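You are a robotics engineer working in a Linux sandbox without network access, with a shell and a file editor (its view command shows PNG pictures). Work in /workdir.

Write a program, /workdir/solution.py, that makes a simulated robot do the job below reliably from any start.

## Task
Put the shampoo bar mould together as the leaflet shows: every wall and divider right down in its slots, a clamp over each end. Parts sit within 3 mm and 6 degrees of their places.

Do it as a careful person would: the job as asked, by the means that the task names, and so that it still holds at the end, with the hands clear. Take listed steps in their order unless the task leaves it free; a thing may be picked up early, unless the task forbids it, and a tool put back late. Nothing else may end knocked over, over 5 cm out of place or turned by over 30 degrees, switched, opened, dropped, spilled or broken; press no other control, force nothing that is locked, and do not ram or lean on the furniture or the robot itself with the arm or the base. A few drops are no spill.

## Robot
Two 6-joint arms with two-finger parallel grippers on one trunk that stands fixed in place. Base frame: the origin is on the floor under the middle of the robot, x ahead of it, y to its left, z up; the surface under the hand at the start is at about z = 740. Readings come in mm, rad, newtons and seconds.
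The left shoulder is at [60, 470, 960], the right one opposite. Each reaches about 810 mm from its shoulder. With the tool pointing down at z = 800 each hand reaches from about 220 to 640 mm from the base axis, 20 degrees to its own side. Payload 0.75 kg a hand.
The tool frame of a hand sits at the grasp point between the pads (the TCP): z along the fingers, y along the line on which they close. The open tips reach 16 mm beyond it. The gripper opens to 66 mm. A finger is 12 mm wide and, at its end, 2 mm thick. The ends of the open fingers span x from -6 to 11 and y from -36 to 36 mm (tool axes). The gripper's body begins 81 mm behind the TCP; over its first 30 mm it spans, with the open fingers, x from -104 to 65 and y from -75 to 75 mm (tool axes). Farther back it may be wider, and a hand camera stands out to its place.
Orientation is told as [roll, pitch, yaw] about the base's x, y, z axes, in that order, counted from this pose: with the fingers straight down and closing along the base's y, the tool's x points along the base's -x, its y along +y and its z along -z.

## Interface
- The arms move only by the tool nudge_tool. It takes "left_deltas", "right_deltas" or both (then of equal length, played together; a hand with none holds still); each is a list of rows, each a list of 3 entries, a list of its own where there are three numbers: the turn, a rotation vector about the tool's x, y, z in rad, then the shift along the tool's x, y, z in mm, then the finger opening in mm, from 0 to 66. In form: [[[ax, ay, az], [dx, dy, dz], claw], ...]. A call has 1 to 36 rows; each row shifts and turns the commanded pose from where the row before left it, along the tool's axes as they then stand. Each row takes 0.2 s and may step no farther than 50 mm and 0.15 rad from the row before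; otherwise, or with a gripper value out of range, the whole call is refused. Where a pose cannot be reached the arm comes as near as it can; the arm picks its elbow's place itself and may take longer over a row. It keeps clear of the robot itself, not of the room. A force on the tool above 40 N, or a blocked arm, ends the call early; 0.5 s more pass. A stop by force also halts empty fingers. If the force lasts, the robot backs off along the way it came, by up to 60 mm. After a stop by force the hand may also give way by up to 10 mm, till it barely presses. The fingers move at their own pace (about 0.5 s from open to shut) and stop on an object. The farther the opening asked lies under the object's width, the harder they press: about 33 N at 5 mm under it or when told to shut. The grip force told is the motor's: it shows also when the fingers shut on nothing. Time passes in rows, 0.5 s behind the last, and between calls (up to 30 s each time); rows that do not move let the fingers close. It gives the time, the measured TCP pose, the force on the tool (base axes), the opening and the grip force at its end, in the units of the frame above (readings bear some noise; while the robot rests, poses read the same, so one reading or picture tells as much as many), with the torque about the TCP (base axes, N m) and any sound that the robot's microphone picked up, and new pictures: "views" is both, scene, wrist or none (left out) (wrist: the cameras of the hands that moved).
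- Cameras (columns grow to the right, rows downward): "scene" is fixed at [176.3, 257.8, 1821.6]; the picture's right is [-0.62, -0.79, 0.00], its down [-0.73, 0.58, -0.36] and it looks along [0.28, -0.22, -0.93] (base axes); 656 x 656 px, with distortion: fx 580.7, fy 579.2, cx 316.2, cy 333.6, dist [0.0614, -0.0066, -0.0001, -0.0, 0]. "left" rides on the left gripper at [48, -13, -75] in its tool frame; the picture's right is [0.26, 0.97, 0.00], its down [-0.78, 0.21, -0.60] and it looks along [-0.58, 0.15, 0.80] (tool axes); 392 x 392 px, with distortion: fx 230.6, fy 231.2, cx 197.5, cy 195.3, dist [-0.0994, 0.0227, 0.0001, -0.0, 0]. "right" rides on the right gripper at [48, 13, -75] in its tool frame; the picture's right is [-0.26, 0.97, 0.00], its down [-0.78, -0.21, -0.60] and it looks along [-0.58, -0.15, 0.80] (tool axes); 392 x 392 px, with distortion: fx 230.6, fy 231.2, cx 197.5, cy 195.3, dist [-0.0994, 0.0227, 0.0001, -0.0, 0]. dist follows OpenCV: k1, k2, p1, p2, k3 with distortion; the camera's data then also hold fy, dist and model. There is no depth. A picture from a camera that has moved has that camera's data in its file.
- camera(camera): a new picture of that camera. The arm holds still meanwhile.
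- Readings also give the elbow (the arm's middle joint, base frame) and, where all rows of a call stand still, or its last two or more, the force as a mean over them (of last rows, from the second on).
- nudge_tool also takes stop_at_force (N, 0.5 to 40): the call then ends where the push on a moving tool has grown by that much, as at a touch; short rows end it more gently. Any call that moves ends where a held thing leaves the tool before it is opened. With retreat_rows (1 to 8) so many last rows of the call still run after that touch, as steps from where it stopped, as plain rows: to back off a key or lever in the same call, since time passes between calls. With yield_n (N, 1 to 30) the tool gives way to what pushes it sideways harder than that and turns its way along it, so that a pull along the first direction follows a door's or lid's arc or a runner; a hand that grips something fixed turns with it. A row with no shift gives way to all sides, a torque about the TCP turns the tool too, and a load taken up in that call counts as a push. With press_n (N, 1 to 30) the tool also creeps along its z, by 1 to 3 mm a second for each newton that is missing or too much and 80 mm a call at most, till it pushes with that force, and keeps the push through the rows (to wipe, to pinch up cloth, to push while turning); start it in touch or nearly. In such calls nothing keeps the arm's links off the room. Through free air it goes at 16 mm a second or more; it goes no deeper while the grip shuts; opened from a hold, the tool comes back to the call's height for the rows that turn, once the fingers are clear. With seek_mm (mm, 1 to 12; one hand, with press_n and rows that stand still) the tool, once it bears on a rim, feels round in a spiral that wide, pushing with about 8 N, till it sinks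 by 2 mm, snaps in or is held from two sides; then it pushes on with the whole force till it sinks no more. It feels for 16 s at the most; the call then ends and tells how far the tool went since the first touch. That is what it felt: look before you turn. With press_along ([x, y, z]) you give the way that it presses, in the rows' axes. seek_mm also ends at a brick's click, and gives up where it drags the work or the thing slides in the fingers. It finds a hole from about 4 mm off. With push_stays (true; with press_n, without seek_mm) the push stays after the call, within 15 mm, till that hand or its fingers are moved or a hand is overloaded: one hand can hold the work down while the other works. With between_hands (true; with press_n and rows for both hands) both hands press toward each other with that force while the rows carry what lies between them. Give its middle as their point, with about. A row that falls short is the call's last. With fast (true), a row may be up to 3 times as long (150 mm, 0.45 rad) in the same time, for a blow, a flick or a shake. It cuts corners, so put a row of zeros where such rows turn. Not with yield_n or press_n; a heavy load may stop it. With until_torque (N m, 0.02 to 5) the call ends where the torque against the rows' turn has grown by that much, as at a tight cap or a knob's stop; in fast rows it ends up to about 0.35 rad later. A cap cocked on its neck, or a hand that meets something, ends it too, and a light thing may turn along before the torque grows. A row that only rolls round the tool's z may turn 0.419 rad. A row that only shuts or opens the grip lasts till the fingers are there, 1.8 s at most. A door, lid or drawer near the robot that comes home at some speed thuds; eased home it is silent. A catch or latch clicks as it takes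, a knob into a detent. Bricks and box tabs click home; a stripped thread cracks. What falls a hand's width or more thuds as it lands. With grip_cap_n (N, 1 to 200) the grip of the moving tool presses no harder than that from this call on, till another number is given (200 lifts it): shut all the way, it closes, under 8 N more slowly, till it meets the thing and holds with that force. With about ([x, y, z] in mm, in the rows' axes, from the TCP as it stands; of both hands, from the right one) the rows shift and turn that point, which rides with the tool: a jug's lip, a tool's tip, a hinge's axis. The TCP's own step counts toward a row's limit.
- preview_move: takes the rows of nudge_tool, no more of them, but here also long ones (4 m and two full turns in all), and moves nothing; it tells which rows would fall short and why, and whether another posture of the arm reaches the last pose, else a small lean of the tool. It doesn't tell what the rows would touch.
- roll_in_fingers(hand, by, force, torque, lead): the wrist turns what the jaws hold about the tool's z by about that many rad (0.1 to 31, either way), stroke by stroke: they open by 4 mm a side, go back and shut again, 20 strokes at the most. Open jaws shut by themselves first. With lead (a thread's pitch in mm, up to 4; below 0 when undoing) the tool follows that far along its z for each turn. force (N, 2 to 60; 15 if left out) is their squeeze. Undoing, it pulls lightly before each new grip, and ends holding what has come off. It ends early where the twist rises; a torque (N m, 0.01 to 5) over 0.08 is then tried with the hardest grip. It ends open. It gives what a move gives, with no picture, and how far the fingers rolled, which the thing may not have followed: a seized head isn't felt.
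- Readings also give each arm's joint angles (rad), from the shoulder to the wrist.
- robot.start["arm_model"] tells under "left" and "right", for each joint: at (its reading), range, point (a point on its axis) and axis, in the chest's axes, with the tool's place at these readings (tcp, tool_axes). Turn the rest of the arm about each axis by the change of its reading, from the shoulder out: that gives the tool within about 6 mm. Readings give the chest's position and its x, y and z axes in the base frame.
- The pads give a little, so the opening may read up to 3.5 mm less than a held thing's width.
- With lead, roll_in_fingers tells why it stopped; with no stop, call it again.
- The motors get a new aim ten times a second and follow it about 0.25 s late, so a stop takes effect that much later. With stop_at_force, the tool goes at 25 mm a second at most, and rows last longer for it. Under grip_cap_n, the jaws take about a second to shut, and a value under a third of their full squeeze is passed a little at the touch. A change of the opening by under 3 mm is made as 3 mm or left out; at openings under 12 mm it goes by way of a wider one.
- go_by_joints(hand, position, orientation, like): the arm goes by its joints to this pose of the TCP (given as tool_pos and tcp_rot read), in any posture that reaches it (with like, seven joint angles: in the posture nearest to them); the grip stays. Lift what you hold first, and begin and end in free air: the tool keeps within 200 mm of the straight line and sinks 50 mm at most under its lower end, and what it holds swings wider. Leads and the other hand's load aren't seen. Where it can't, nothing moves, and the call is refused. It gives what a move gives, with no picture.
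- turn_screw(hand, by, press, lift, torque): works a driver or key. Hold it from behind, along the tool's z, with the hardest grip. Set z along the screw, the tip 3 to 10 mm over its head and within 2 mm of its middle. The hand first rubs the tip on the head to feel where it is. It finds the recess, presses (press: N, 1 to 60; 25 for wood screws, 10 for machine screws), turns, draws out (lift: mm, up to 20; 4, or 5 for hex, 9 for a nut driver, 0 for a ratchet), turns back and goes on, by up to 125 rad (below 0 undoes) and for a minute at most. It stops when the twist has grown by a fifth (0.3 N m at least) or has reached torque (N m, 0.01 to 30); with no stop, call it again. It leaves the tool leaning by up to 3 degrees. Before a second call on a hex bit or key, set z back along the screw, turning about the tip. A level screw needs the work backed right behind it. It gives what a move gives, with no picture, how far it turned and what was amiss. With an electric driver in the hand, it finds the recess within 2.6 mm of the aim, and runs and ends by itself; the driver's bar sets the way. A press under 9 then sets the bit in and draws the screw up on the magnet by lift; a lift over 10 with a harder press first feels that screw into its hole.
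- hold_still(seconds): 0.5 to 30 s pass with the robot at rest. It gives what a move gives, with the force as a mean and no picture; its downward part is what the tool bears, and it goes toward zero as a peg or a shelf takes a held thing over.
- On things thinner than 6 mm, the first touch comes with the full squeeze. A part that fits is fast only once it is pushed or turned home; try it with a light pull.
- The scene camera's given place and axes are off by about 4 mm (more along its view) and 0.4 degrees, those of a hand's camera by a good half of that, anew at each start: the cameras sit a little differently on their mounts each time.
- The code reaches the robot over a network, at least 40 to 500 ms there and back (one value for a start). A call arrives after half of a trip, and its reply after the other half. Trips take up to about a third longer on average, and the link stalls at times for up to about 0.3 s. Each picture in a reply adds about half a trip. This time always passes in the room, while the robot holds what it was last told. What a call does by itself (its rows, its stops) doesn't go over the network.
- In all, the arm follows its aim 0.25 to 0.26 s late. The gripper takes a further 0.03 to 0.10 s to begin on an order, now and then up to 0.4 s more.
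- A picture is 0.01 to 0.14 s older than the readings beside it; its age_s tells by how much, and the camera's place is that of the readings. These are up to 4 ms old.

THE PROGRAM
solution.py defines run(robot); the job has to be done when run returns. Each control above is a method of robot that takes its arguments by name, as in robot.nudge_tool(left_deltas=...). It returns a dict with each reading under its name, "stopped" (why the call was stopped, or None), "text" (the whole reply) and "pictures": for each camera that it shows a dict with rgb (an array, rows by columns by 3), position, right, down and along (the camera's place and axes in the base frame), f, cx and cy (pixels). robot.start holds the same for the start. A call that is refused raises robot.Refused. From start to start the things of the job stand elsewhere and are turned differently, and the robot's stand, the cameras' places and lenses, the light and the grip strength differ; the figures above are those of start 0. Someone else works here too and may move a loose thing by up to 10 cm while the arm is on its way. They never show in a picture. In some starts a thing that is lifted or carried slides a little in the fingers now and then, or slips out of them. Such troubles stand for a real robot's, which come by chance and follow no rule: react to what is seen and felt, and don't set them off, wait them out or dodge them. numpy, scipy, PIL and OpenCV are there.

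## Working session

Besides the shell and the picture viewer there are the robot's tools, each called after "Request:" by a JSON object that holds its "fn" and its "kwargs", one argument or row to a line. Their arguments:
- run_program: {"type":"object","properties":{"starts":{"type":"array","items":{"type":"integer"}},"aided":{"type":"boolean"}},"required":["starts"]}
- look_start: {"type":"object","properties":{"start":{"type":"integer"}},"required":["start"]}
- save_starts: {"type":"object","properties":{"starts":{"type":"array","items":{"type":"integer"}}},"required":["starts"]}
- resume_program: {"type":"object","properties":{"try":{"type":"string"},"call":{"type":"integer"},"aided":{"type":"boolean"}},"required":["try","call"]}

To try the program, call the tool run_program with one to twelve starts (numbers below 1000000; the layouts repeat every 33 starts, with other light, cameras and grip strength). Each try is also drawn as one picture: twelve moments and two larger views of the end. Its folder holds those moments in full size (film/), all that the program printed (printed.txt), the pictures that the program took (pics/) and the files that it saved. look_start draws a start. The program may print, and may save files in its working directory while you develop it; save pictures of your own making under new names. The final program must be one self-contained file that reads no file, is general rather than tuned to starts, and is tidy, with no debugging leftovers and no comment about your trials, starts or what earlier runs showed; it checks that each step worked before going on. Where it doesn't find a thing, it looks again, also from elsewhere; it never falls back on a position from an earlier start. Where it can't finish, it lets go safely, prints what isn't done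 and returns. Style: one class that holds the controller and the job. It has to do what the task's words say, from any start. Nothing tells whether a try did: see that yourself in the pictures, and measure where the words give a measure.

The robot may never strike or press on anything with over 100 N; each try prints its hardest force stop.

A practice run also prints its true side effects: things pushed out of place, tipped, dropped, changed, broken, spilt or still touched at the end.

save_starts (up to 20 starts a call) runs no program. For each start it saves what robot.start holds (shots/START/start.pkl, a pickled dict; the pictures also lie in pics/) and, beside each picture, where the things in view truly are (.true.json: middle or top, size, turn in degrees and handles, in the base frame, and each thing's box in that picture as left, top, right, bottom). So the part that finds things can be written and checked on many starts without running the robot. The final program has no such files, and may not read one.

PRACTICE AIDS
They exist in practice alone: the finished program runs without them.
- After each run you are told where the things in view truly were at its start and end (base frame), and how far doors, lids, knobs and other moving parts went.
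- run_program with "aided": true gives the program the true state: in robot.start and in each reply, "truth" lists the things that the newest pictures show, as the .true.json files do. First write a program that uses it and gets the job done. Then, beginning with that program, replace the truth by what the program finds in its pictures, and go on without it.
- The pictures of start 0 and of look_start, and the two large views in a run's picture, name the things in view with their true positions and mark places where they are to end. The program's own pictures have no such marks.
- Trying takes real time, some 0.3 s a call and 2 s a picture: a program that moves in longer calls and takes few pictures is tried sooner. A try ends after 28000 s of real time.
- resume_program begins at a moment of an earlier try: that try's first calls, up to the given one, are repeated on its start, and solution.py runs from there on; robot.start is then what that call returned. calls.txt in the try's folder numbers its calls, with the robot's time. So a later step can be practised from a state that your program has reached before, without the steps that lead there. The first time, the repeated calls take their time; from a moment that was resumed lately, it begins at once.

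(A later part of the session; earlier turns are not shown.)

```bash
cd /workdir && cat src/a_geom.py src/b_arm.py src/c_parts.py
```

```text
"""Puts the shampoo bar mould together.

Lengths are in mm and angles in rad. Poses are 4 x 4 matrices. The things on the bench are box models whose
edges are fitted to the pictures; the arms are steered in joint space, where their play can be allowed for.
"""
import itertools
from types import SimpleNamespace as NS

import cv2
import numpy as np
from scipy.linalg import block_diag
from scipy.spatial.transform import Rotation


# ---------------------------------------------------------------- poses

def rot(v):
    return cv2.Rodrigues(np.asarray(v, float))[0]


def rotvec(R):
    return Rotation.from_matrix(R).as_rotvec()


def frame(p=(0, 0, 0), r=(0, 0, 0)):
    """The pose at the place p, turned by the matrix or rotation vector r."""
    T, r = np.eye(4), np.asarray(r, float)
    T[:3, :3] = r if r.ndim == 2 else rot(r)
    T[:3, 3] = p
    return T


def flat(x, y, z, yaw=0.0):
    return frame((x, y, z), (0, 0, yaw))


def yaw_of(T):
    return np.arctan2(T[1, 0], T[0, 0])


def wrap(angle, period=2 * np.pi):
    return (angle + period / 2) % period - period / 2


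def inv(T):
    return frame(-T[:3, :3].T @ T[:3, 3], T[:3, :3].T)


def apply(T, points):
    return np.asarray(points, float) @ T[:3, :3].T + T[:3, 3]


def twist(d):
    return frame(d[:3], d[3:])


def untwist(T):
    return np.r_[T[:3, 3], rotvec(T[:3, :3])]


def blend(A, B, share):
    return A @ twist(share * untwist(inv(A) @ B))


def shifted(T, shift):
    return frame(T[:3, 3] + shift, T[:3, :3])


def turned(point, turn):
    """The motion that turns about a point."""
    return frame(point, turn) @ frame(-np.asarray(point, float))


# ---------------------------------------------------------------- arms

HANDS = ('left', 'right')
SIDE = {'left': 1, 'right': -1}
OTHER = {'left': 'right', 'right': 'left'}
UPPER_ARM, FOREARM, HAND = np.array([59.55, 0, 300]), 300.0, 199.7
# The elbow is kept well bent, since a straight arm reads its own friction as a great force.
JOINT_RANGE = np.array([[-3.0, -1.75, 0.56, -1.5, 0.2, -3.0], [3.0, 1.215, 3.0, 1.5, 2.17, 3.0]])
COMMAND_RANGE = np.array([[-3.04, -1.8, 0.205, -3.0, 0.1, -3.04], [3.04, 1.2205, 3.1, 3.0, 2.19, 3.04]])
JOINT_PLAY = np.array([2.8, 15, 7.5, 2.5, 2.5, 3]) * 1e-3
FINGERS_DOWN = np.diag([-1.0, 1, -1])
FINGER_TIP = 16.0
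TRAVEL_Z = 905.0
# The front edge and the top of the deck on which the arms stand.
DECK_X, DECK_Z = 200.0, 845.0
# Balls (x, y, z, radius) that enclose a hand and its cameras.
HAND_BALLS = np.array([(0, 0, -5, 38), (0, 0, -50, 55), (-70, 0, -100, 42), (40, 0, -95, 35), (0, 45, -95, 35),
                       (0, -45, -95, 35), (0, 0, -150, 55), (0, 0, -200, 45)], float)


def shoulder(hand):
    return np.array([60, 470 * SIDE[hand], 960.0])


def forward(hand, q):
    s = -SIDE[hand]
    waist, forearm = rot((0, 0, s * q[0])), rot((0, q[1] + q[2], 0))
    wrist = shoulder(hand) + waist @ (rot((0, q[1], 0)) @ UPPER_ARM + FOREARM * forearm[:, 2])
    R = waist @ forearm @ rot((0, 0, s * q[3])) @ rot((0, q[4], 0)) @ rot((0, 0, s * q[5]))
    return frame(wrist + HAND * R[:, 2], R)


def wrist_of(T):
    return T[:3, 3] - HAND * T[:3, 2]


def arm_balls(hand, T):
    """Balls that enclose the whole arm with its tool at T."""
    q = inverse(hand, T)
    elbow = shoulder(hand) + rot((0, 0, -SIDE[hand] * q[0])) @ rot((0, q[1], 0)) @ UPPER_ARM
    links = np.vstack([np.linspace(shoulder(hand), elbow, 9), np.linspace(elbow, wrist_of(T), 9)])
    return np.vstack([np.c_[links, np.full(len(links), 52)], np.c_[apply(T, HAND_BALLS[:, :3]), HAND_BALLS[:, 3]]])


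def deck_room(T):
    """How far a hand at T is from the robot's deck."""
    x, _, z = apply(T, HAND_BALLS[:, :3]).T
    return (np.hypot(np.maximum(x - DECK_X, 0), np.maximum(z - DECK_Z, 0)) - HAND_BALLS[:, 3]).min()


def bearing(hand, T):
    return np.arctan2(*(T[:3, 3] - shoulder(hand))[1::-1])


def inverse(hand, T):
    """The joint angles for a tool pose, elbow up; beyond its reach the arm points that way."""
    s, upper = -SIDE[hand], np.linalg.norm(UPPER_ARM)
    x, y, z = wrist_of(T) - shoulder(hand)
    bend = np.arccos(np.clip((x * x + y * y + z * z - upper ** 2 - FOREARM ** 2) / (2 * upper * FOREARM), -1, 1))
    pitch = np.arctan2(np.hypot(x, y), z) - np.arctan2(FOREARM * np.sin(bend), upper + FOREARM * np.cos(bend))
    kink, waist = np.arctan2(UPPER_ARM[0], UPPER_ARM[2]), np.arctan2(y, x)
    W = (rot((0, 0, waist)) @ rot((0, pitch + bend, 0))).T @ T[:3, :3]
    return np.array([s * waist, pitch - kink, bend + kink, s * np.arctan2(W[1, 2], W[0, 2]),
                     np.arccos(np.clip(W[2, 2], -1, 1)), s * np.arctan2(W[2, 1], -W[2, 0])])


def joint_room(q):
    """How far the joints are from their nearest limit."""
    return min((q - JOINT_RANGE[0]).min(), (JOINT_RANGE[1] - q).min())


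def joint_rates(hand, q):
    """How the tool shifts and turns with each joint."""
    back = inv(forward(hand, q))
    return np.stack([untwist(back @ forward(hand, q + 1e-4 * e)) / 1e-4 for e in np.eye(6)], 1)


def usual_sag(q):
    """By how much the command differs from the reading of joints that bear the arm's weight."""
    return np.array([0, -0.028 * np.sin(q[1] + 0.2), -0.008, 0, 0, 0])


def pose_distance(A, B):
    d = untwist(inv(A) @ B)
    return np.linalg.norm(d[:3]) + 100 * np.linalg.norm(d[3:])


def strain(q):
    """A cost for postures near the limits, where the arm is hard to steer finely."""
    room = joint_room(q)
    return 100.0 - room if room < 0.03 else 4 * max(0, 0.25 - room) + 2 * max(0, 0.55 - q[4])


def hold(tips, lean):
    """The tool's pose with its fingertips at a point, closing along y and leaning toward -x, where its camera is."""
    return frame(tips, (0, -lean, 0)) @ frame(r=FINGERS_DOWN) @ frame((0, 0, -FINGER_TIP))


# ---------------------------------------------------------------- the things

TABLE_Z = 740.0
# Other things stand on the bench beside the boards, beyond this x and this y to either side, up to this z.
CLUTTER_X, CLUTTER_Y, CLUTTER_Z = 400.0, 440.0, 830.0
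TABLE, BROWN, TAN, WHITE, BOARD, STEEL, BLACK, ROBOT = range(8)
# Each material's lightness, red against blue, and green against both, as logarithms.
COLOURS = np.array([[0, .03, .04], [-.6, .75, -.04], [-.05, .75, .1], [.15, .03, 0], [-.9, -.08, 0], [0, 0, 0],
                    [-1.5, 0, 0], [-1.5, 0, 0]])
OPPONENT = np.array([[.33, .34, .33], [1, 0, -1], [-.5, 1, -.5]])


def inside(boxes, points):
    return ((points[..., None, :] > boxes[:, 0]) & (points[..., None, :] < boxes[:, 1])).all(-1).any(-1)


def shape(boxes, materials, step=1.5):
    """A union of boxes (x0, x1, y0, y1, z0, z1), with points along its outer edges."""
    boxes, materials = np.array(boxes, float).reshape(-1, 3, 2).transpose(0, 2, 1), np.broadcast_to(materials, len(boxes))
    points, along, lines, eye = [np.zeros((0, 3))], [np.zeros((0, 3))], [], np.eye(3)
    for (lo, hi), a in itertools.product(boxes[materials != ROBOT], range(3)):
        b, c = (a + 1) % 3, (a + 2) % 3
        count = max(1, round((hi[a] - lo[a]) / step))
        for u, v in itertools.product((lo[b], hi[b]), (lo[c], hi[c])):
            X = np.outer(lo[a] + (np.arange(count) + .5) / count * (hi[a] - lo[a]) + 1e-3, eye[a]) + u * eye[b] + v * eye[c]
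            filled = sum(inside(boxes, X + .1 * (s * eye[b] + t * eye[c])).astype(int) for s in (-1, 1) for t in (-1, 1))
            points.append(X[filled % 2 == 1])
            along.append(np.tile(eye[a], (len(points[-1]), 1)))
            lines += [(a, u, v)] * len(points[-1])
    return NS(boxes=boxes, materials=materials, points=np.vstack(points), along=np.vstack(along),
              line=np.unique(np.reshape(lines, (-1, 3)), axis=0, return_inverse=True)[1].ravel(), step=step)


def lands(length, slots, y, z):
    """The boxes between slots (middle, width) across a plate, which are wider at their upper mouth."""
    boxes = []
    for flare, heights in ((0, (z[0], z[1] - 2.5)), (1.8, (z[1] - 2.5, z[1]))):
        xs = [-length / 2] + [middle + s * (width + flare) / 2 for middle, width in slots for s in (-1, 1)] + [length / 2]
        boxes += [(a, b, *y, *heights) for a, b in zip(xs[::2], xs[1::2])]
    return boxes


def part_kind(name, size, boxes, materials, depth, leads, offsets, grip=19):
    """A kind of part: how deep it goes in, how far each end leads as it enters, and where it may be gripped."""
    foot = np.array([0, 0, -size[2] / 2])
    return NS(name=name, length=size[0], thick=size[1], height=size[2], shape=shape(boxes, materials), depth=depth,
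              leads=leads, offsets=offsets, grip=grip, foot=foot, corners=foot + np.outer((-.5, .5), (size[0], 0, 0)))


DIVIDERS_AT, ENDS_AT, SIDES_AT = (-60, -20, 20, 60), 105, 56
THIN_SLOTS = [(x, 4.7) for x in DIVIDERS_AT]
# A part's x runs along it and its z is up; the slots of a wall face its +y.
SIDE_WALL = part_kind('side wall', (240, 12, 62), [(-120, 120, -6, 1, -31, 31)]
                      + lands(240, [(-ENDS_AT, 10.7)] + THIN_SLOTS + [(ENDS_AT, 10.7)], (1, 6), (-31, 31)),
                      TAN, depth=12, leads=(-2.0, 1.2), offsets=(0, 40, -40))
END_WALL = part_kind('end wall', (108, 10, 50), [(-54, 54, -5, 0, -25, 25)] + lands(108, [(0, 4.7)], (0, 5), (-25, 25)),
                     TAN, depth=50, leads=(-1.2, 1.2), offsets=(0, 14, 26, -14, -26))
LONG_DIVIDER = part_kind('long divider', (209, 4, 50), [(-104.5, 104.5, -2, 2, -25, -1)] + lands(209, THIN_SLOTS, (-2, 2), (-1, 25)),
                         WHITE, depth=50, leads=(-1.8, 1.5), offsets=(0, 40, -40))
SHORT_DIVIDER = part_kind('short divider', (109, 4, 62), [(-54.5, 54.5, -2, 2, -5.5, 31), (-54.5, -2.35, -2, 2, -31, -5.5),
                                         (2.35, 54.5, -2, 2, -31, -5.5)],
                          WHITE, depth=50, leads=(-1.5, 1.5), offsets=(16, 26, -16, -26))
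CLAMP = part_kind('clamp', (134, 14, 46),
                  [(-66.2, 66.2, -7, 7, 3.9, 6.7), (-66.2, -63.2, -7, 7, -22.8, 3.9), (63.2, 66.2, -7, 7, -22.8, 3.9)]
                  + [(-x, x, -y, y, 6.7, 23) for x, y in ((6.9, 1.4), (5.8, 3.9), (3.9, 5.8), (1.4, 6.9))],
                  [STEEL] * 3 + [BLACK] * 4, depth=27, leads=(1.5, -1.2), offsets=(0,), grip=14.5)
KNOB = np.array([0, 0, 15.5])

BASE = shape([(-135, 135, -78, 78, 0, 12), (-135, 135, -48.8, 48.8, 12, 24)]
             + [(-135, 135, y, y + 14.8, 12, 24) for y in (-78, 63.2)]
             + [(x, x + 14, y, y + 14.4, 12, 24) for x in (-135, 121) for y in (-63.2, 48.8)], BROWN)
# How far from its middle the base's friction acts.
BASE_RADIUS = 110
# The fingers go down a little outside a rim's middle, which brings the inner one into the middle of the groove.
RIM_AT, RIM_WIDTH, BLOCK_AT, BLOCK_WIDTH = 72.5, 15.6, -100, 22
PARTS_BOARD = shape([(-142.5, 142.5, -132.5, 132.5, 0, 9), (-48, 48, -111, -89, 9, 38)], BOARD)
# The parts in the holders of each hand's board, whose y runs away from the robot.
HOLDERS = {'left': [(SIDE_WALL, 0, -35), (SIDE_WALL, 0, 30), (LONG_DIVIDER, 0, 100)],
           'right': [(END_WALL, x, 100) for x in (-72, 72)] + [(SHORT_DIVIDER, x, y) for y in (-35, 30) for x in (-72, 72)]}
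# The leaflet's steps: the hand, the kind of part, and the poses on the base of which it is to take one.
STEPS = ([('left', SIDE_WALL, [flat(0, s * SIDES_AT, 43, np.pi * (s > 0))]) for s in (1, -1)]
         + [('right', END_WALL, [flat(s * ENDS_AT, 0, 49, s * np.pi / 2)]) for s in (1, -1)]
         + [('left', LONG_DIVIDER, [flat(0, 0, 49, yaw) for yaw in (0, np.pi)])]
         + [('right', SHORT_DIVIDER, [flat(x, 0, 55, s * np.pi / 2) for s in (1, -1)]) for x in DIVIDERS_AT[::-1]]
         + [(hand, CLAMP, [flat(-SIDE[hand] * ENDS_AT, 0, 70, s * np.pi / 2) for s in (1, -1)]) for hand in HANDS[::-1]])
# A part enters tilted, with one corner this much lower than the other, since the slots have no lead-in along it.
STAGGER = 7.0
# Shifts along and across a part for further tries at its slots, and for freeing it where it catches in them.
DITHERS = ((0, 0), (0, 0), (1, 0), (-1, 0), (0, 1), (0, -1))
WIGGLES = ((2.5, 0), (-2.5, 0), (0, 2.5), (0, -2.5), (4.5, 0), (-4.5, 0))
# While its second corner still rests on top, it is pushed further along and that corner is swept across the slot.
SWEEPS = ((1.3, (2.5, -2.5, 0)), (2.3, (-4, 4, 0)))
WORK_YAW, TRIES = -0.9, 5
# How far a part may have to tilt in its holder for an arm to reach it: with ease, as a rule, and at the most.
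EASY_TILT, FAIR_TILT, MOST_TILT = 0.1, 0.165, 0.27


def gripper(opening):
    """Roughly what a hand hides."""
    fingers = [(-7, 9, *sorted((s * opening / 2, s * (opening / 2 + thick))), z - 27, z)
               for s in (-1, 1) for thick, z in ((10, 16), (25, -11), (36, -38))]
    return shape(fingers + [(-104, 65, -45, 45, -220, -78), (-30, 30, -70, 70, -110, -65)], ROBOT)


def body(shape_, local, parent=None, **more):
    """Something with a pose on its parent; doubt tells how sure that is, and home is its pose in a holder or in its slots."""
    return NS(**{'shape': shape_, 'local': local, 'parent': parent, 'found': True, 'doubt': 0.7, 'home': None, **more})


def world(b):
    return b.local if b.parent is None else world(b.parent) @ b.local


def attach(b, parent):
    b.local, b.parent = world(b) if parent is None else inv(world(parent)) @ world(b), parent


def root(b):
    return b if b.parent is None else root(b.parent)


def rides_on(b, carrier):
    return b is not None and (b is carrier or rides_on(b.parent, carrier))


def loose(shape_, **more):
    """A body that stands free on the bench and has yet to be found."""
    return body(shape_, np.eye(4), found=False, doubt=5.0, **more)


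def level_freedom(b, shift, turn, sway=0.0):
    """The twists of a body that slides about on the bench, and that may also rise and tilt by a share of that."""
    back = world(b)[:3, :3].T
    return block_diag(shift * back * [1, 1, sway], turn * back * [sway, sway, 1])


def footed_freedom(kind, spreads):
    """The twists of a part that leans about its lower edge."""
    S = np.diag(np.array(spreads, float))
    S[1, 3] = -S[3, 3] * kind.height / 2
    return S


def drag_lever(poses, points):
    """The most torque, for each newton of friction, that it takes at each of these points to slide the base through the poses."""
    steps = np.array([untwist(inv(A) @ B)[[0, 1, 5]] * [1, 1, BASE_RADIUS] for A, B in zip(poses, poses[1:])])
    ahead, aside, round_ = (steps / (np.linalg.norm(steps, axis=1, keepdims=True) + 1)).T
    return np.abs(BASE_RADIUS * round_ - points[:, :1] * aside + points[:, 1:] * ahead).max(1)


def on_table(T):
    return flat(T[0, 3], T[1, 3], TABLE_Z, yaw_of(T))


def upright(part):
    """A part's pose without the sideways lean that its holder allows."""
    T = world(part)
    return T @ turned(part.kind.foot, (-np.arctan2(T[2, 1], T[2, 2]), 0, 0))


def require(condition, complaint):
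    if not condition:
        raise RuntimeError(complaint)
```

```bash
cd /workdir && cat src/d_vis.py
```

```text
# ---------------------------------------------------------------- seeing

FINGER_OPENINGS = (4, 30, 66)
# The two fingers in the left hand's picture at those openings; the right hand's picture is its mirror image.
FINGER_OUTLINES = np.array([
    [[(-9, 400), (-9, 180), (50, 163), (198, 141), (196, 160), (144, 400)],
     [(207, 400), (201, 162), (208, 145), (330, 226), (400, 236), (400, 400)]],
    [[(-9, 400), (-9, 154), (25, 160), (166, 134), (166, 152), (74, 400)],
     [(250, 400), (229, 173), (238, 152), (360, 232), (400, 238), (400, 400)]],
    [[(-9, 400), (-9, 135), (10, 133), (122, 123), (122, 148), (10, 400)],
     [(304, 400), (266, 182), (277, 163), (380, 220), (400, 220), (400, 400)]]], float)
# The edges of the open fingers that bound them in that picture, from end to end in the tool's frame.
FINGER_EDGES = np.array([[(12.4, -49.1, -8.6), (8.3, -35.6, 16.1)], [(7.1, -33.5, 16.2), (-2.2, -33.4, 16.2)],
                         [(-2.2, -33.6, 16.3), (-5.9, -33.6, -26.3)], [(8.5, 33.9, 16.2), (12.2, 50.5, -8.4)],
                         [(-2.2, 32.9, 16.3), (6.7, 32.9, 16.3)], [(-8.5, 33.0, -16.7), (-2.2, 33.3, 16.2)]])
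LINE_POINTS, LINE_POWER = 10, 0.6


def project(picture, X):
    xy = X[..., :2] / np.maximum(X[..., 2:], 1e-3)
    r2 = np.minimum((xy * xy).sum(-1, keepdims=True), 3.0)
    k1, k2 = picture['dist'][:2]
    return xy * (1 + r2 * (k1 + r2 * k2)) * [picture['f'], picture['fy']] + [picture['cx'], picture['cy']]


def unproject(picture, uv):
    xy = seen = (uv - [picture['cx'], picture['cy']]) / [picture['f'], picture['fy']]
    k1, k2 = picture['dist'][:2]
    for _ in range(8):
        r2 = (xy * xy).sum(-1, keepdims=True)
        xy = seen / (1 + r2 * (k1 + r2 * k2))
    return np.concatenate([xy, np.ones_like(xy[..., :1])], -1)


def camera_pose(picture):
    U, _, V = np.linalg.svd(np.array([picture['right'], picture['down'], picture['along']], float).T)
    return frame(picture['position'], U @ V)


def make_view(picture, camera, hand=None, opening=0.0):
    """A picture with its camera's body and with a mask over the hand's own fingers."""
    mask = np.zeros(picture['rgb'].shape[:2], np.uint8)
    if hand:
        outlines = np.tensordot([np.interp(opening, FINGER_OPENINGS, e) for e in np.eye(3)], FINGER_OUTLINES, 1)
        if hand == 'right':
            outlines[..., 0] = 2 * picture['cx'] - outlines[..., 0]
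        for outline in outlines:
            cv2.fillPoly(mask, [outline.round().astype(np.int32)], 1)
        mask = cv2.dilate(mask, np.ones((9, 9), np.uint8))
    return NS(picture=picture, camera=camera, image=picture['rgb'].astype(np.float32), mask=mask.astype(np.float32))


def unmasked(view):
    return NS(**{**vars(view), 'mask': 0 * view.mask})


def sample(image, uv):
    grid = uv.reshape(len(uv), -1, 2).astype(np.float32)
    values = cv2.remap(image, grid[..., 0], grid[..., 1], cv2.INTER_LINEAR, borderMode=cv2.BORDER_REPLICATE)
    return values.reshape(uv.shape[:-1] + image.shape[2:])


def cast(origin, rays, bodies):
    """What each ray meets first: how far along it, the material, the face's normal and the body's index."""
    far = np.where(rays[:, 2] < -1e-6, (TABLE_Z - 6 - origin[2]) / np.minimum(rays[:, 2], -1e-6), 1e6)
    material, normal, owner = np.full(len(rays), TABLE), np.tile([0., 0, 1], (len(rays), 1)), np.full(len(rays), -1)
    for i, b in enumerate(bodies):
        T = world(b)
        boxes, d = b.shape.boxes - apply(inv(T), origin), rays @ T[:3, :3]
        rate = 1 / np.where(np.abs(d) < 1e-9, 1e-9, d)
        t1, t2 = boxes[:, 0].min(0) * rate, boxes[:, 1].max(0) * rate
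        k = np.flatnonzero(np.maximum(np.minimum(t1, t2).max(1), 0) < np.maximum(t1, t2).min(1))
        t1, t2 = boxes[:, 0] * rate[k, None], boxes[:, 1] * rate[k, None]
        entry = np.minimum(t1, t2)
        near = entry.max(2)
        near[(near > np.maximum(t1, t2).min(2)) | (near < 0)] = np.inf
        n = np.flatnonzero(near.min(1) < far[k])
        k, box = k[n], near[n].argmin(1)
        axis = entry[n, box].argmax(1)
        far[k], material[k], owner[k] = near[n, box], b.shape.materials[box], i
        normal[k] = -T[:3, :3].T[axis] * np.sign(d[k, axis])[:, None]
    return far, material, normal, owner


def visible_edges(view, bodies, spacing=3.0):
    """Points on the model edges that a view should show, with the change of colour to expect across each."""
    picture, camera = view.picture, world(view.camera)
    to_camera, eye = inv(camera), camera[:3, 3]
    X, along, owner, line = [], [], [], []
    for i, b in enumerate(bodies):
        T = world(b)
        P, A = apply(T, b.shape.points), b.shape.along @ T[:3, :3].T
        length = np.linalg.norm(pixels(view, P + A * b.shape.step) - pixels(view, P), axis=1)
        k = in_sight(view, P) & (np.arange(len(P)) * .618034 % 1 < length / spacing)
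        X.append(P[k])
        along.append(A[k])
        owner.append(np.full(k.sum(), i))
        line.append(b.shape.line[k] + 1000 * i)
    X, along, owner, line = np.vstack(X), np.vstack(along), np.concatenate(owner), np.concatenate(line)
    k = cast(eye, X - eye, bodies)[0] > 1 - 1.0 / np.linalg.norm(X - eye, axis=1)
    X, along, owner, line = X[k], along[k], owner[k], line[k]
    C = apply(to_camera, X)
    uv = project(picture, C)
    tangent = project(picture, apply(to_camera, X + .5 * along)) - uv
    across = tangent[:, ::-1] * [1, -1] / (np.linalg.norm(tangent, axis=1, keepdims=True) + 1e-9)
    rays1, rays2 = [unproject(picture, uv + s * across) @ camera[:3, :3].T for s in (-1.2, 1.2)]
    (far1, m1, n1, o1), (far2, m2, n2, o2) = cast(eye, rays1, bodies), cast(eye, rays2, bodies)
    alike = (m1 == m2) & (np.abs((n1 * n2).sum(1)) > .9)
    drop = ((rays1 * far1[:, None] - rays2 * far2[:, None]) * n1).sum(1) * alike
    k = (~alike | (np.abs(drop) > 2)) & (np.minimum(far1, far2) > .93 * C[:, 2]) & ((o1 == owner) | (o2 == owner))
    k &= np.minimum(m1, m2) < BLACK
    change = COLOURS[m2] - COLOURS[m1]
    change[:, 0] += .3 * (np.abs(n2[:, 2]) - np.abs(n1[:, 2]) - np.sign(drop))
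    # The points of one line share their errors, so a long line counts for less than its length.
    weight = np.minimum(1, LINE_POINTS / np.bincount(line[k], minlength=1)[line[k]]) ** LINE_POWER
    return NS(X=X[k], owner=owner[k], uv=uv[k], across=across[k], change=change[k], same=(m1 == m2)[k], weight=weight,
              shiny=((m1 == STEEL) | (m2 == STEEL))[k])


def log_colour(rgb):
    return np.log(rgb + 8) @ OPPONENT.T.astype(np.float32)


def true_mount(picture, mount, hand):
    """A camera's pose on its tool, put right by where the open fingers show, dark against what is behind them."""
    X = np.linspace(FINGER_EDGES[:, 0], FINGER_EDGES[:, 1], 11, axis=1)[:, 1:-1] * [1, SIDE[hand], 1]
    along = np.diff(project(picture, apply(inv(mount), X[:, ::8])), axis=1)[:, None]
    outward = SIDE[hand] * along[..., ::-1] * [1, -1] / np.linalg.norm(along, axis=-1, keepdims=True)
    light, best = cv2.GaussianBlur(log_colour(picture['rgb'].astype(np.float32))[..., 0], (0, 0), .8), np.zeros(3)
    for pitch in (.8, .15):
        shifts = best + pitch * (np.indices((19, 19, 19)).reshape(3, -1).T - 9)
        uv = project(picture, apply(inv(mount), X[:, :, None] - shifts))
        step = sample(light, np.vstack(uv + 1.2 * outward)) - sample(light, np.vstack(uv - 1.2 * outward))
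        best = shifts[np.argmax(np.tanh(step / .6).mean(0) - 2e-4 * (shifts ** 2).sum(1))]
    return shifted(mount, best)


def edge_score(edges, step):
    """How well changes of colour, some for each edge point, agree with what is expected there (0 to 1)."""
    expected = edges.change
    light, hue = step[..., 0], np.linalg.norm(expected[:, 1:], axis=1, keepdims=True)
    by_hue = np.einsum('nsk,nk->ns', step[..., 1:], expected[:, 1:]) / np.maximum(hue, .1)
    sure = np.clip(np.abs(expected[:, :1]) / .5, 0, 1) * np.where(edges.shiny, .3, 1)[:, None]
    by_light = np.abs(light) * np.where(light * expected[:, :1] > 0, 1, 1 - sure)
    neutral = np.exp(-(step[..., 1] / (.25 + .5 * np.abs(light))) ** 2) * np.where(edges.same, .6, 1)[:, None]
    return np.where(hue > .4, np.tanh(np.maximum(by_hue, 0) / .3), np.tanh(by_light / .25) * neutral)


def match_edges(view, edges, reach):
    """The likeliest picture edges within reach pixels across each model edge: their offsets and scores."""
    s = np.arange(-reach - 2, reach + 2.1, .5)
    tangent = edges.across[:, ::-1] * [1, -1]
    grid = (edges.uv[:, None, None] + s[:, None, None] * edges.across[:, None, None]
            + np.array([[-1.3], [0], [1.3]]) * tangent[:, None, None])
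    rgb = sample(view.image, grid).mean(2)
    colour = log_colour(rgb)
    score = edge_score(edges, (colour[:, 8:] - colour[:, :-8] + colour[:, 6:-2] - colour[:, 2:-6]) / 2)
    slope = np.linalg.norm(rgb[:, 5:-3] - rgb[:, 3:-5], axis=2)
    a, b, c = slope[:, :-2], slope[:, 1:-1], slope[:, 2:]
    peak = (b > a) & (b >= c) & (b > 4) & (sample(view.mask, grid[:, 5:-5, 1]) < .5)
    score = score[:, 1:-1] * peak
    offset = s[5:-5] + .25 * (a - c) / np.minimum(a - 2 * b + c, -1e-6) * peak
    best = np.argsort(-score, 1)[:, :3 + reach // 6]
    return np.take_along_axis(offset, best, 1), np.take_along_axis(score, best, 1)


def edge_rates(view, edges, bodies, movers):
    """How far each edge point moves in the picture for a small twist of each mover."""
    to_camera = inv(world(view.camera))
    G = np.stack([((project(view.picture, apply(to_camera, edges.X + .1 * d)) - edges.uv) * edges.across).sum(1) / .1
                  for d in np.eye(3)], 1)
    rates = []
    for mover in movers:
        T = world(mover)
        sign = np.array([rides_on(b, mover) for b in bodies], float)[edges.owner] - rides_on(view.camera, mover)
        rates.append(sign[:, None] * np.hstack([G @ T[:3, :3], np.cross(edges.X - T[:3, 3], G) @ T[:3, :3]]))
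    return np.hstack(rates)


def fit(views, bodies, free, reaches=(14, 6, 3), starts=24):
    """Moves the free bodies, each given with the twists that are one standard deviation, until the model edges lie on the pictures'.

    Each body is left with the number of its edge points that are in view (seen) and that were found (hits).
    """
    movers = [b for b, _ in free]
    sigma = block_diag(*[S[:, S.any(0)] for _, S in free])
    x, origins, rng = np.zeros(sigma.shape[1]), [b.local for b in movers], np.random.default_rng(0)
    for b in bodies:
        b.seen = b.hits = 0
    for reach in reaches:
        found = [(view, edges) for view in views for edges in [visible_edges(view, bodies)] if len(edges.X) > 2]
        if not found:
            return 0.0
        J = np.vstack([edge_rates(view, edges, bodies, movers) for view, edges in found]) @ sigma
        offset, score = map(np.vstack, zip(*[match_edges(view, edges, reach) for view, edges in found]))
        worth = np.concatenate([edges.weight for _, edges in found])
        d = np.vstack([np.zeros(len(x)), rng.normal(size=((starts - 1) * (reach > 4), len(x)))])
        d *= np.minimum(1, .5 * reach / (np.sqrt(((d @ J.T) ** 2).mean(1, keepdims=True)) + 1e-9))
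        for width in np.geomspace(max(.7, reach / 4), .7, 9):
            miss = offset - (d @ J.T)[..., None]
            w = score * np.exp(-.5 * (miss / width) ** 2)
            total = w.sum(2)
            weight = total / (total + .15) * score.max(1) * worth / max(width, .8) ** 2
            pull = (w * miss).sum(2) / (total + 1e-9) * weight
            H = (J.T * weight[:, None]) @ J + np.eye(len(x))
            d = d + np.linalg.solve(H, (pull @ J - x - d)[..., None])[..., 0]
        miss = offset - (d @ J.T)[..., None]
        merit = (score * np.exp(-.5 * miss ** 2)).max(2) @ worth - .5 * ((x + d) ** 2).sum(1)
        best = merit.argmax()
        x += d[best]
        for b, origin, step in zip(movers, origins, (sigma @ x).reshape(-1, 6)):
            b.local = origin @ twist(step)
    hit, owner = ((np.abs(miss[best]) < 1.3) & (score > .15)).any(1), np.concatenate([edges.owner for _, edges in found])
    for i, b in enumerate(bodies):
        b.seen, b.hits = int((owner == i).sum()), int(hit[owner == i].sum())
    return merit[best]


def refit(views, bodies, b, S):
    """Fits one body anew from starts all round its pose, since other edges of it may show from there."""
    start, steps, fits = b.local, 2 * S.T[S.any(0)], []
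    for step in np.vstack([np.zeros(6), steps, -steps]):
        b.local = start @ twist(step)
        fits.append((fit(views, bodies, [(b, S)], (10, 4, 3), 12), b.local))
    b.local = max(fits, key=lambda f: f[0])[1]


def pixels(view, X):
    return project(view.picture, apply(inv(world(view.camera)), X))


def pixel_size(view, point):
    return np.linalg.norm(point - world(view.camera)[:3, 3], axis=-1) / view.picture['f']


def raster(zone, pitch, z):
    """Places all over a zone (x0, x1, y0, y1)."""
    return np.mgrid[zone[0]:zone[1]:pitch, zone[2]:zone[3]:pitch, z:z + 1].reshape(3, -1).T.astype(float)


def in_sight(view, X):
    C = apply(inv(world(view.camera)), X)
    uv, size = project(view.picture, C), np.array(view.mask.shape[::-1])
    seen = (C[:, 2] > 15) & (np.hypot(C[:, 0], C[:, 1]) < 1.6 * C[:, 2]) & (uv > 4).all(1) & (uv < size - 5).all(1)
    seen[seen] = view.mask[tuple(uv[seen].round().astype(int).T[::-1])] == 0
    return seen


def knob_likeness(view, knobs):
    """How much the picture looks at these places like a black spot of a knob's size (0 to 1)."""
    radius, seen = 7 / pixel_size(view, knobs.mean(0)), in_sight(view, knobs)
    colour = cv2.GaussianBlur(log_colour(view.image), (0, 0), .35 * radius)
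    light = colour[..., 0]
    colour -= np.median(colour[light >= np.percentile(light[view.mask == 0], 70)], 0)
    ring = [np.roll(light, np.round(1.9 * radius * np.array([np.cos(a), np.sin(a)])).astype(int), (0, 1))
            for a in np.arange(10) * np.pi / 5]
    contrast = np.tanh(np.maximum(ring - light, 0) / .4).mean(0)
    spots = contrast * np.clip(-light / .6 - .5, 0, 1) * np.clip(1.6 - 3 * np.linalg.norm(colour[..., 1:], axis=2), 0, 1)
    return spots[tuple((pixels(view, knobs).T[::-1] * seen).round().astype(int))] * seen


def clamp_poses(views, knob, count):
    """The poses of a clamp with its knob at a place that lay most of its edges on edges in the views."""
    angles = np.mgrid[0:2 * np.pi:np.pi / 8, -1.05:1.1:.15, 0:np.pi:np.pi / 40].reshape(3, -1).T
    turns, steel = Rotation.from_euler('xyz', angles).as_matrix(), np.flatnonzero(CLAMP.shape.points[:, 2] < 7)[::5]
    X = knob + (CLAMP.shape.points[steel] - KNOB) @ turns.transpose(0, 2, 1)
    along, scores = CLAMP.shape.along[steel] @ turns.transpose(0, 2, 1), np.ones(len(turns))
    for view in views:
        colour, uv = cv2.GaussianBlur(log_colour(view.image), (0, 0), 1.2), pixels(view, X)
        across = (pixels(view, X + along) - uv)[..., ::-1] * [1, -1]
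        across *= 2 / (np.linalg.norm(across, axis=2, keepdims=True) + 1e-9)
        step = np.linalg.norm(sample(colour, uv + across) - sample(colour, uv - across), axis=2)
        scores *= (np.tanh(step / .3) * (1 - sample(view.mask, uv))).mean(1)
    return [frame(knob, turns[k]) @ frame(-KNOB) for k in distinct(scores, turns.reshape(-1, 9), .55, count)]


def distinct(scores, places, apart, count):
    """The indices of the best places that lie well apart."""
    scores, best = scores.copy(), []
    while len(best) < count and scores.max() > 0:
        best.append(scores.argmax())
        scores[np.linalg.norm(places - places[best[-1]], axis=1) < apart] = 0
    return best


def search(view, group, poses, places, pitch):
    """Tries each pose of a group's first body at each of the places; gives the best score and pose for each place."""
    scores, middle = np.zeros((len(poses), len(places))), places.mean(0)
    blur = .4 * pitch / pixel_size(view, middle)
    colour = cv2.GaussianBlur(log_colour(view.image), (0, 0), blur)
    clear = cv2.copyMakeBorder(1 - view.mask[1:-1, 1:-1], 1, 1, 1, 1, cv2.BORDER_CONSTANT, value=0)
    for k, T in enumerate(poses):
        group[0].local = shifted(T, middle)
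        edges = visible_edges(unmasked(view), group, 2 + 5 * blur)
        if len(edges.X) > 7:
            uv, across = pixels(view, edges.X[:, None] + places - middle), (.7 + blur) * edges.across[:, None]
            score = edge_score(edges, sample(colour, uv + across) - sample(colour, uv - across)) * sample(clear, uv)
            scores[k] = edges.weight @ score / edges.weight.sum()
    return scores.max(0), [poses[k] for k in scores.argmax(0)]
```

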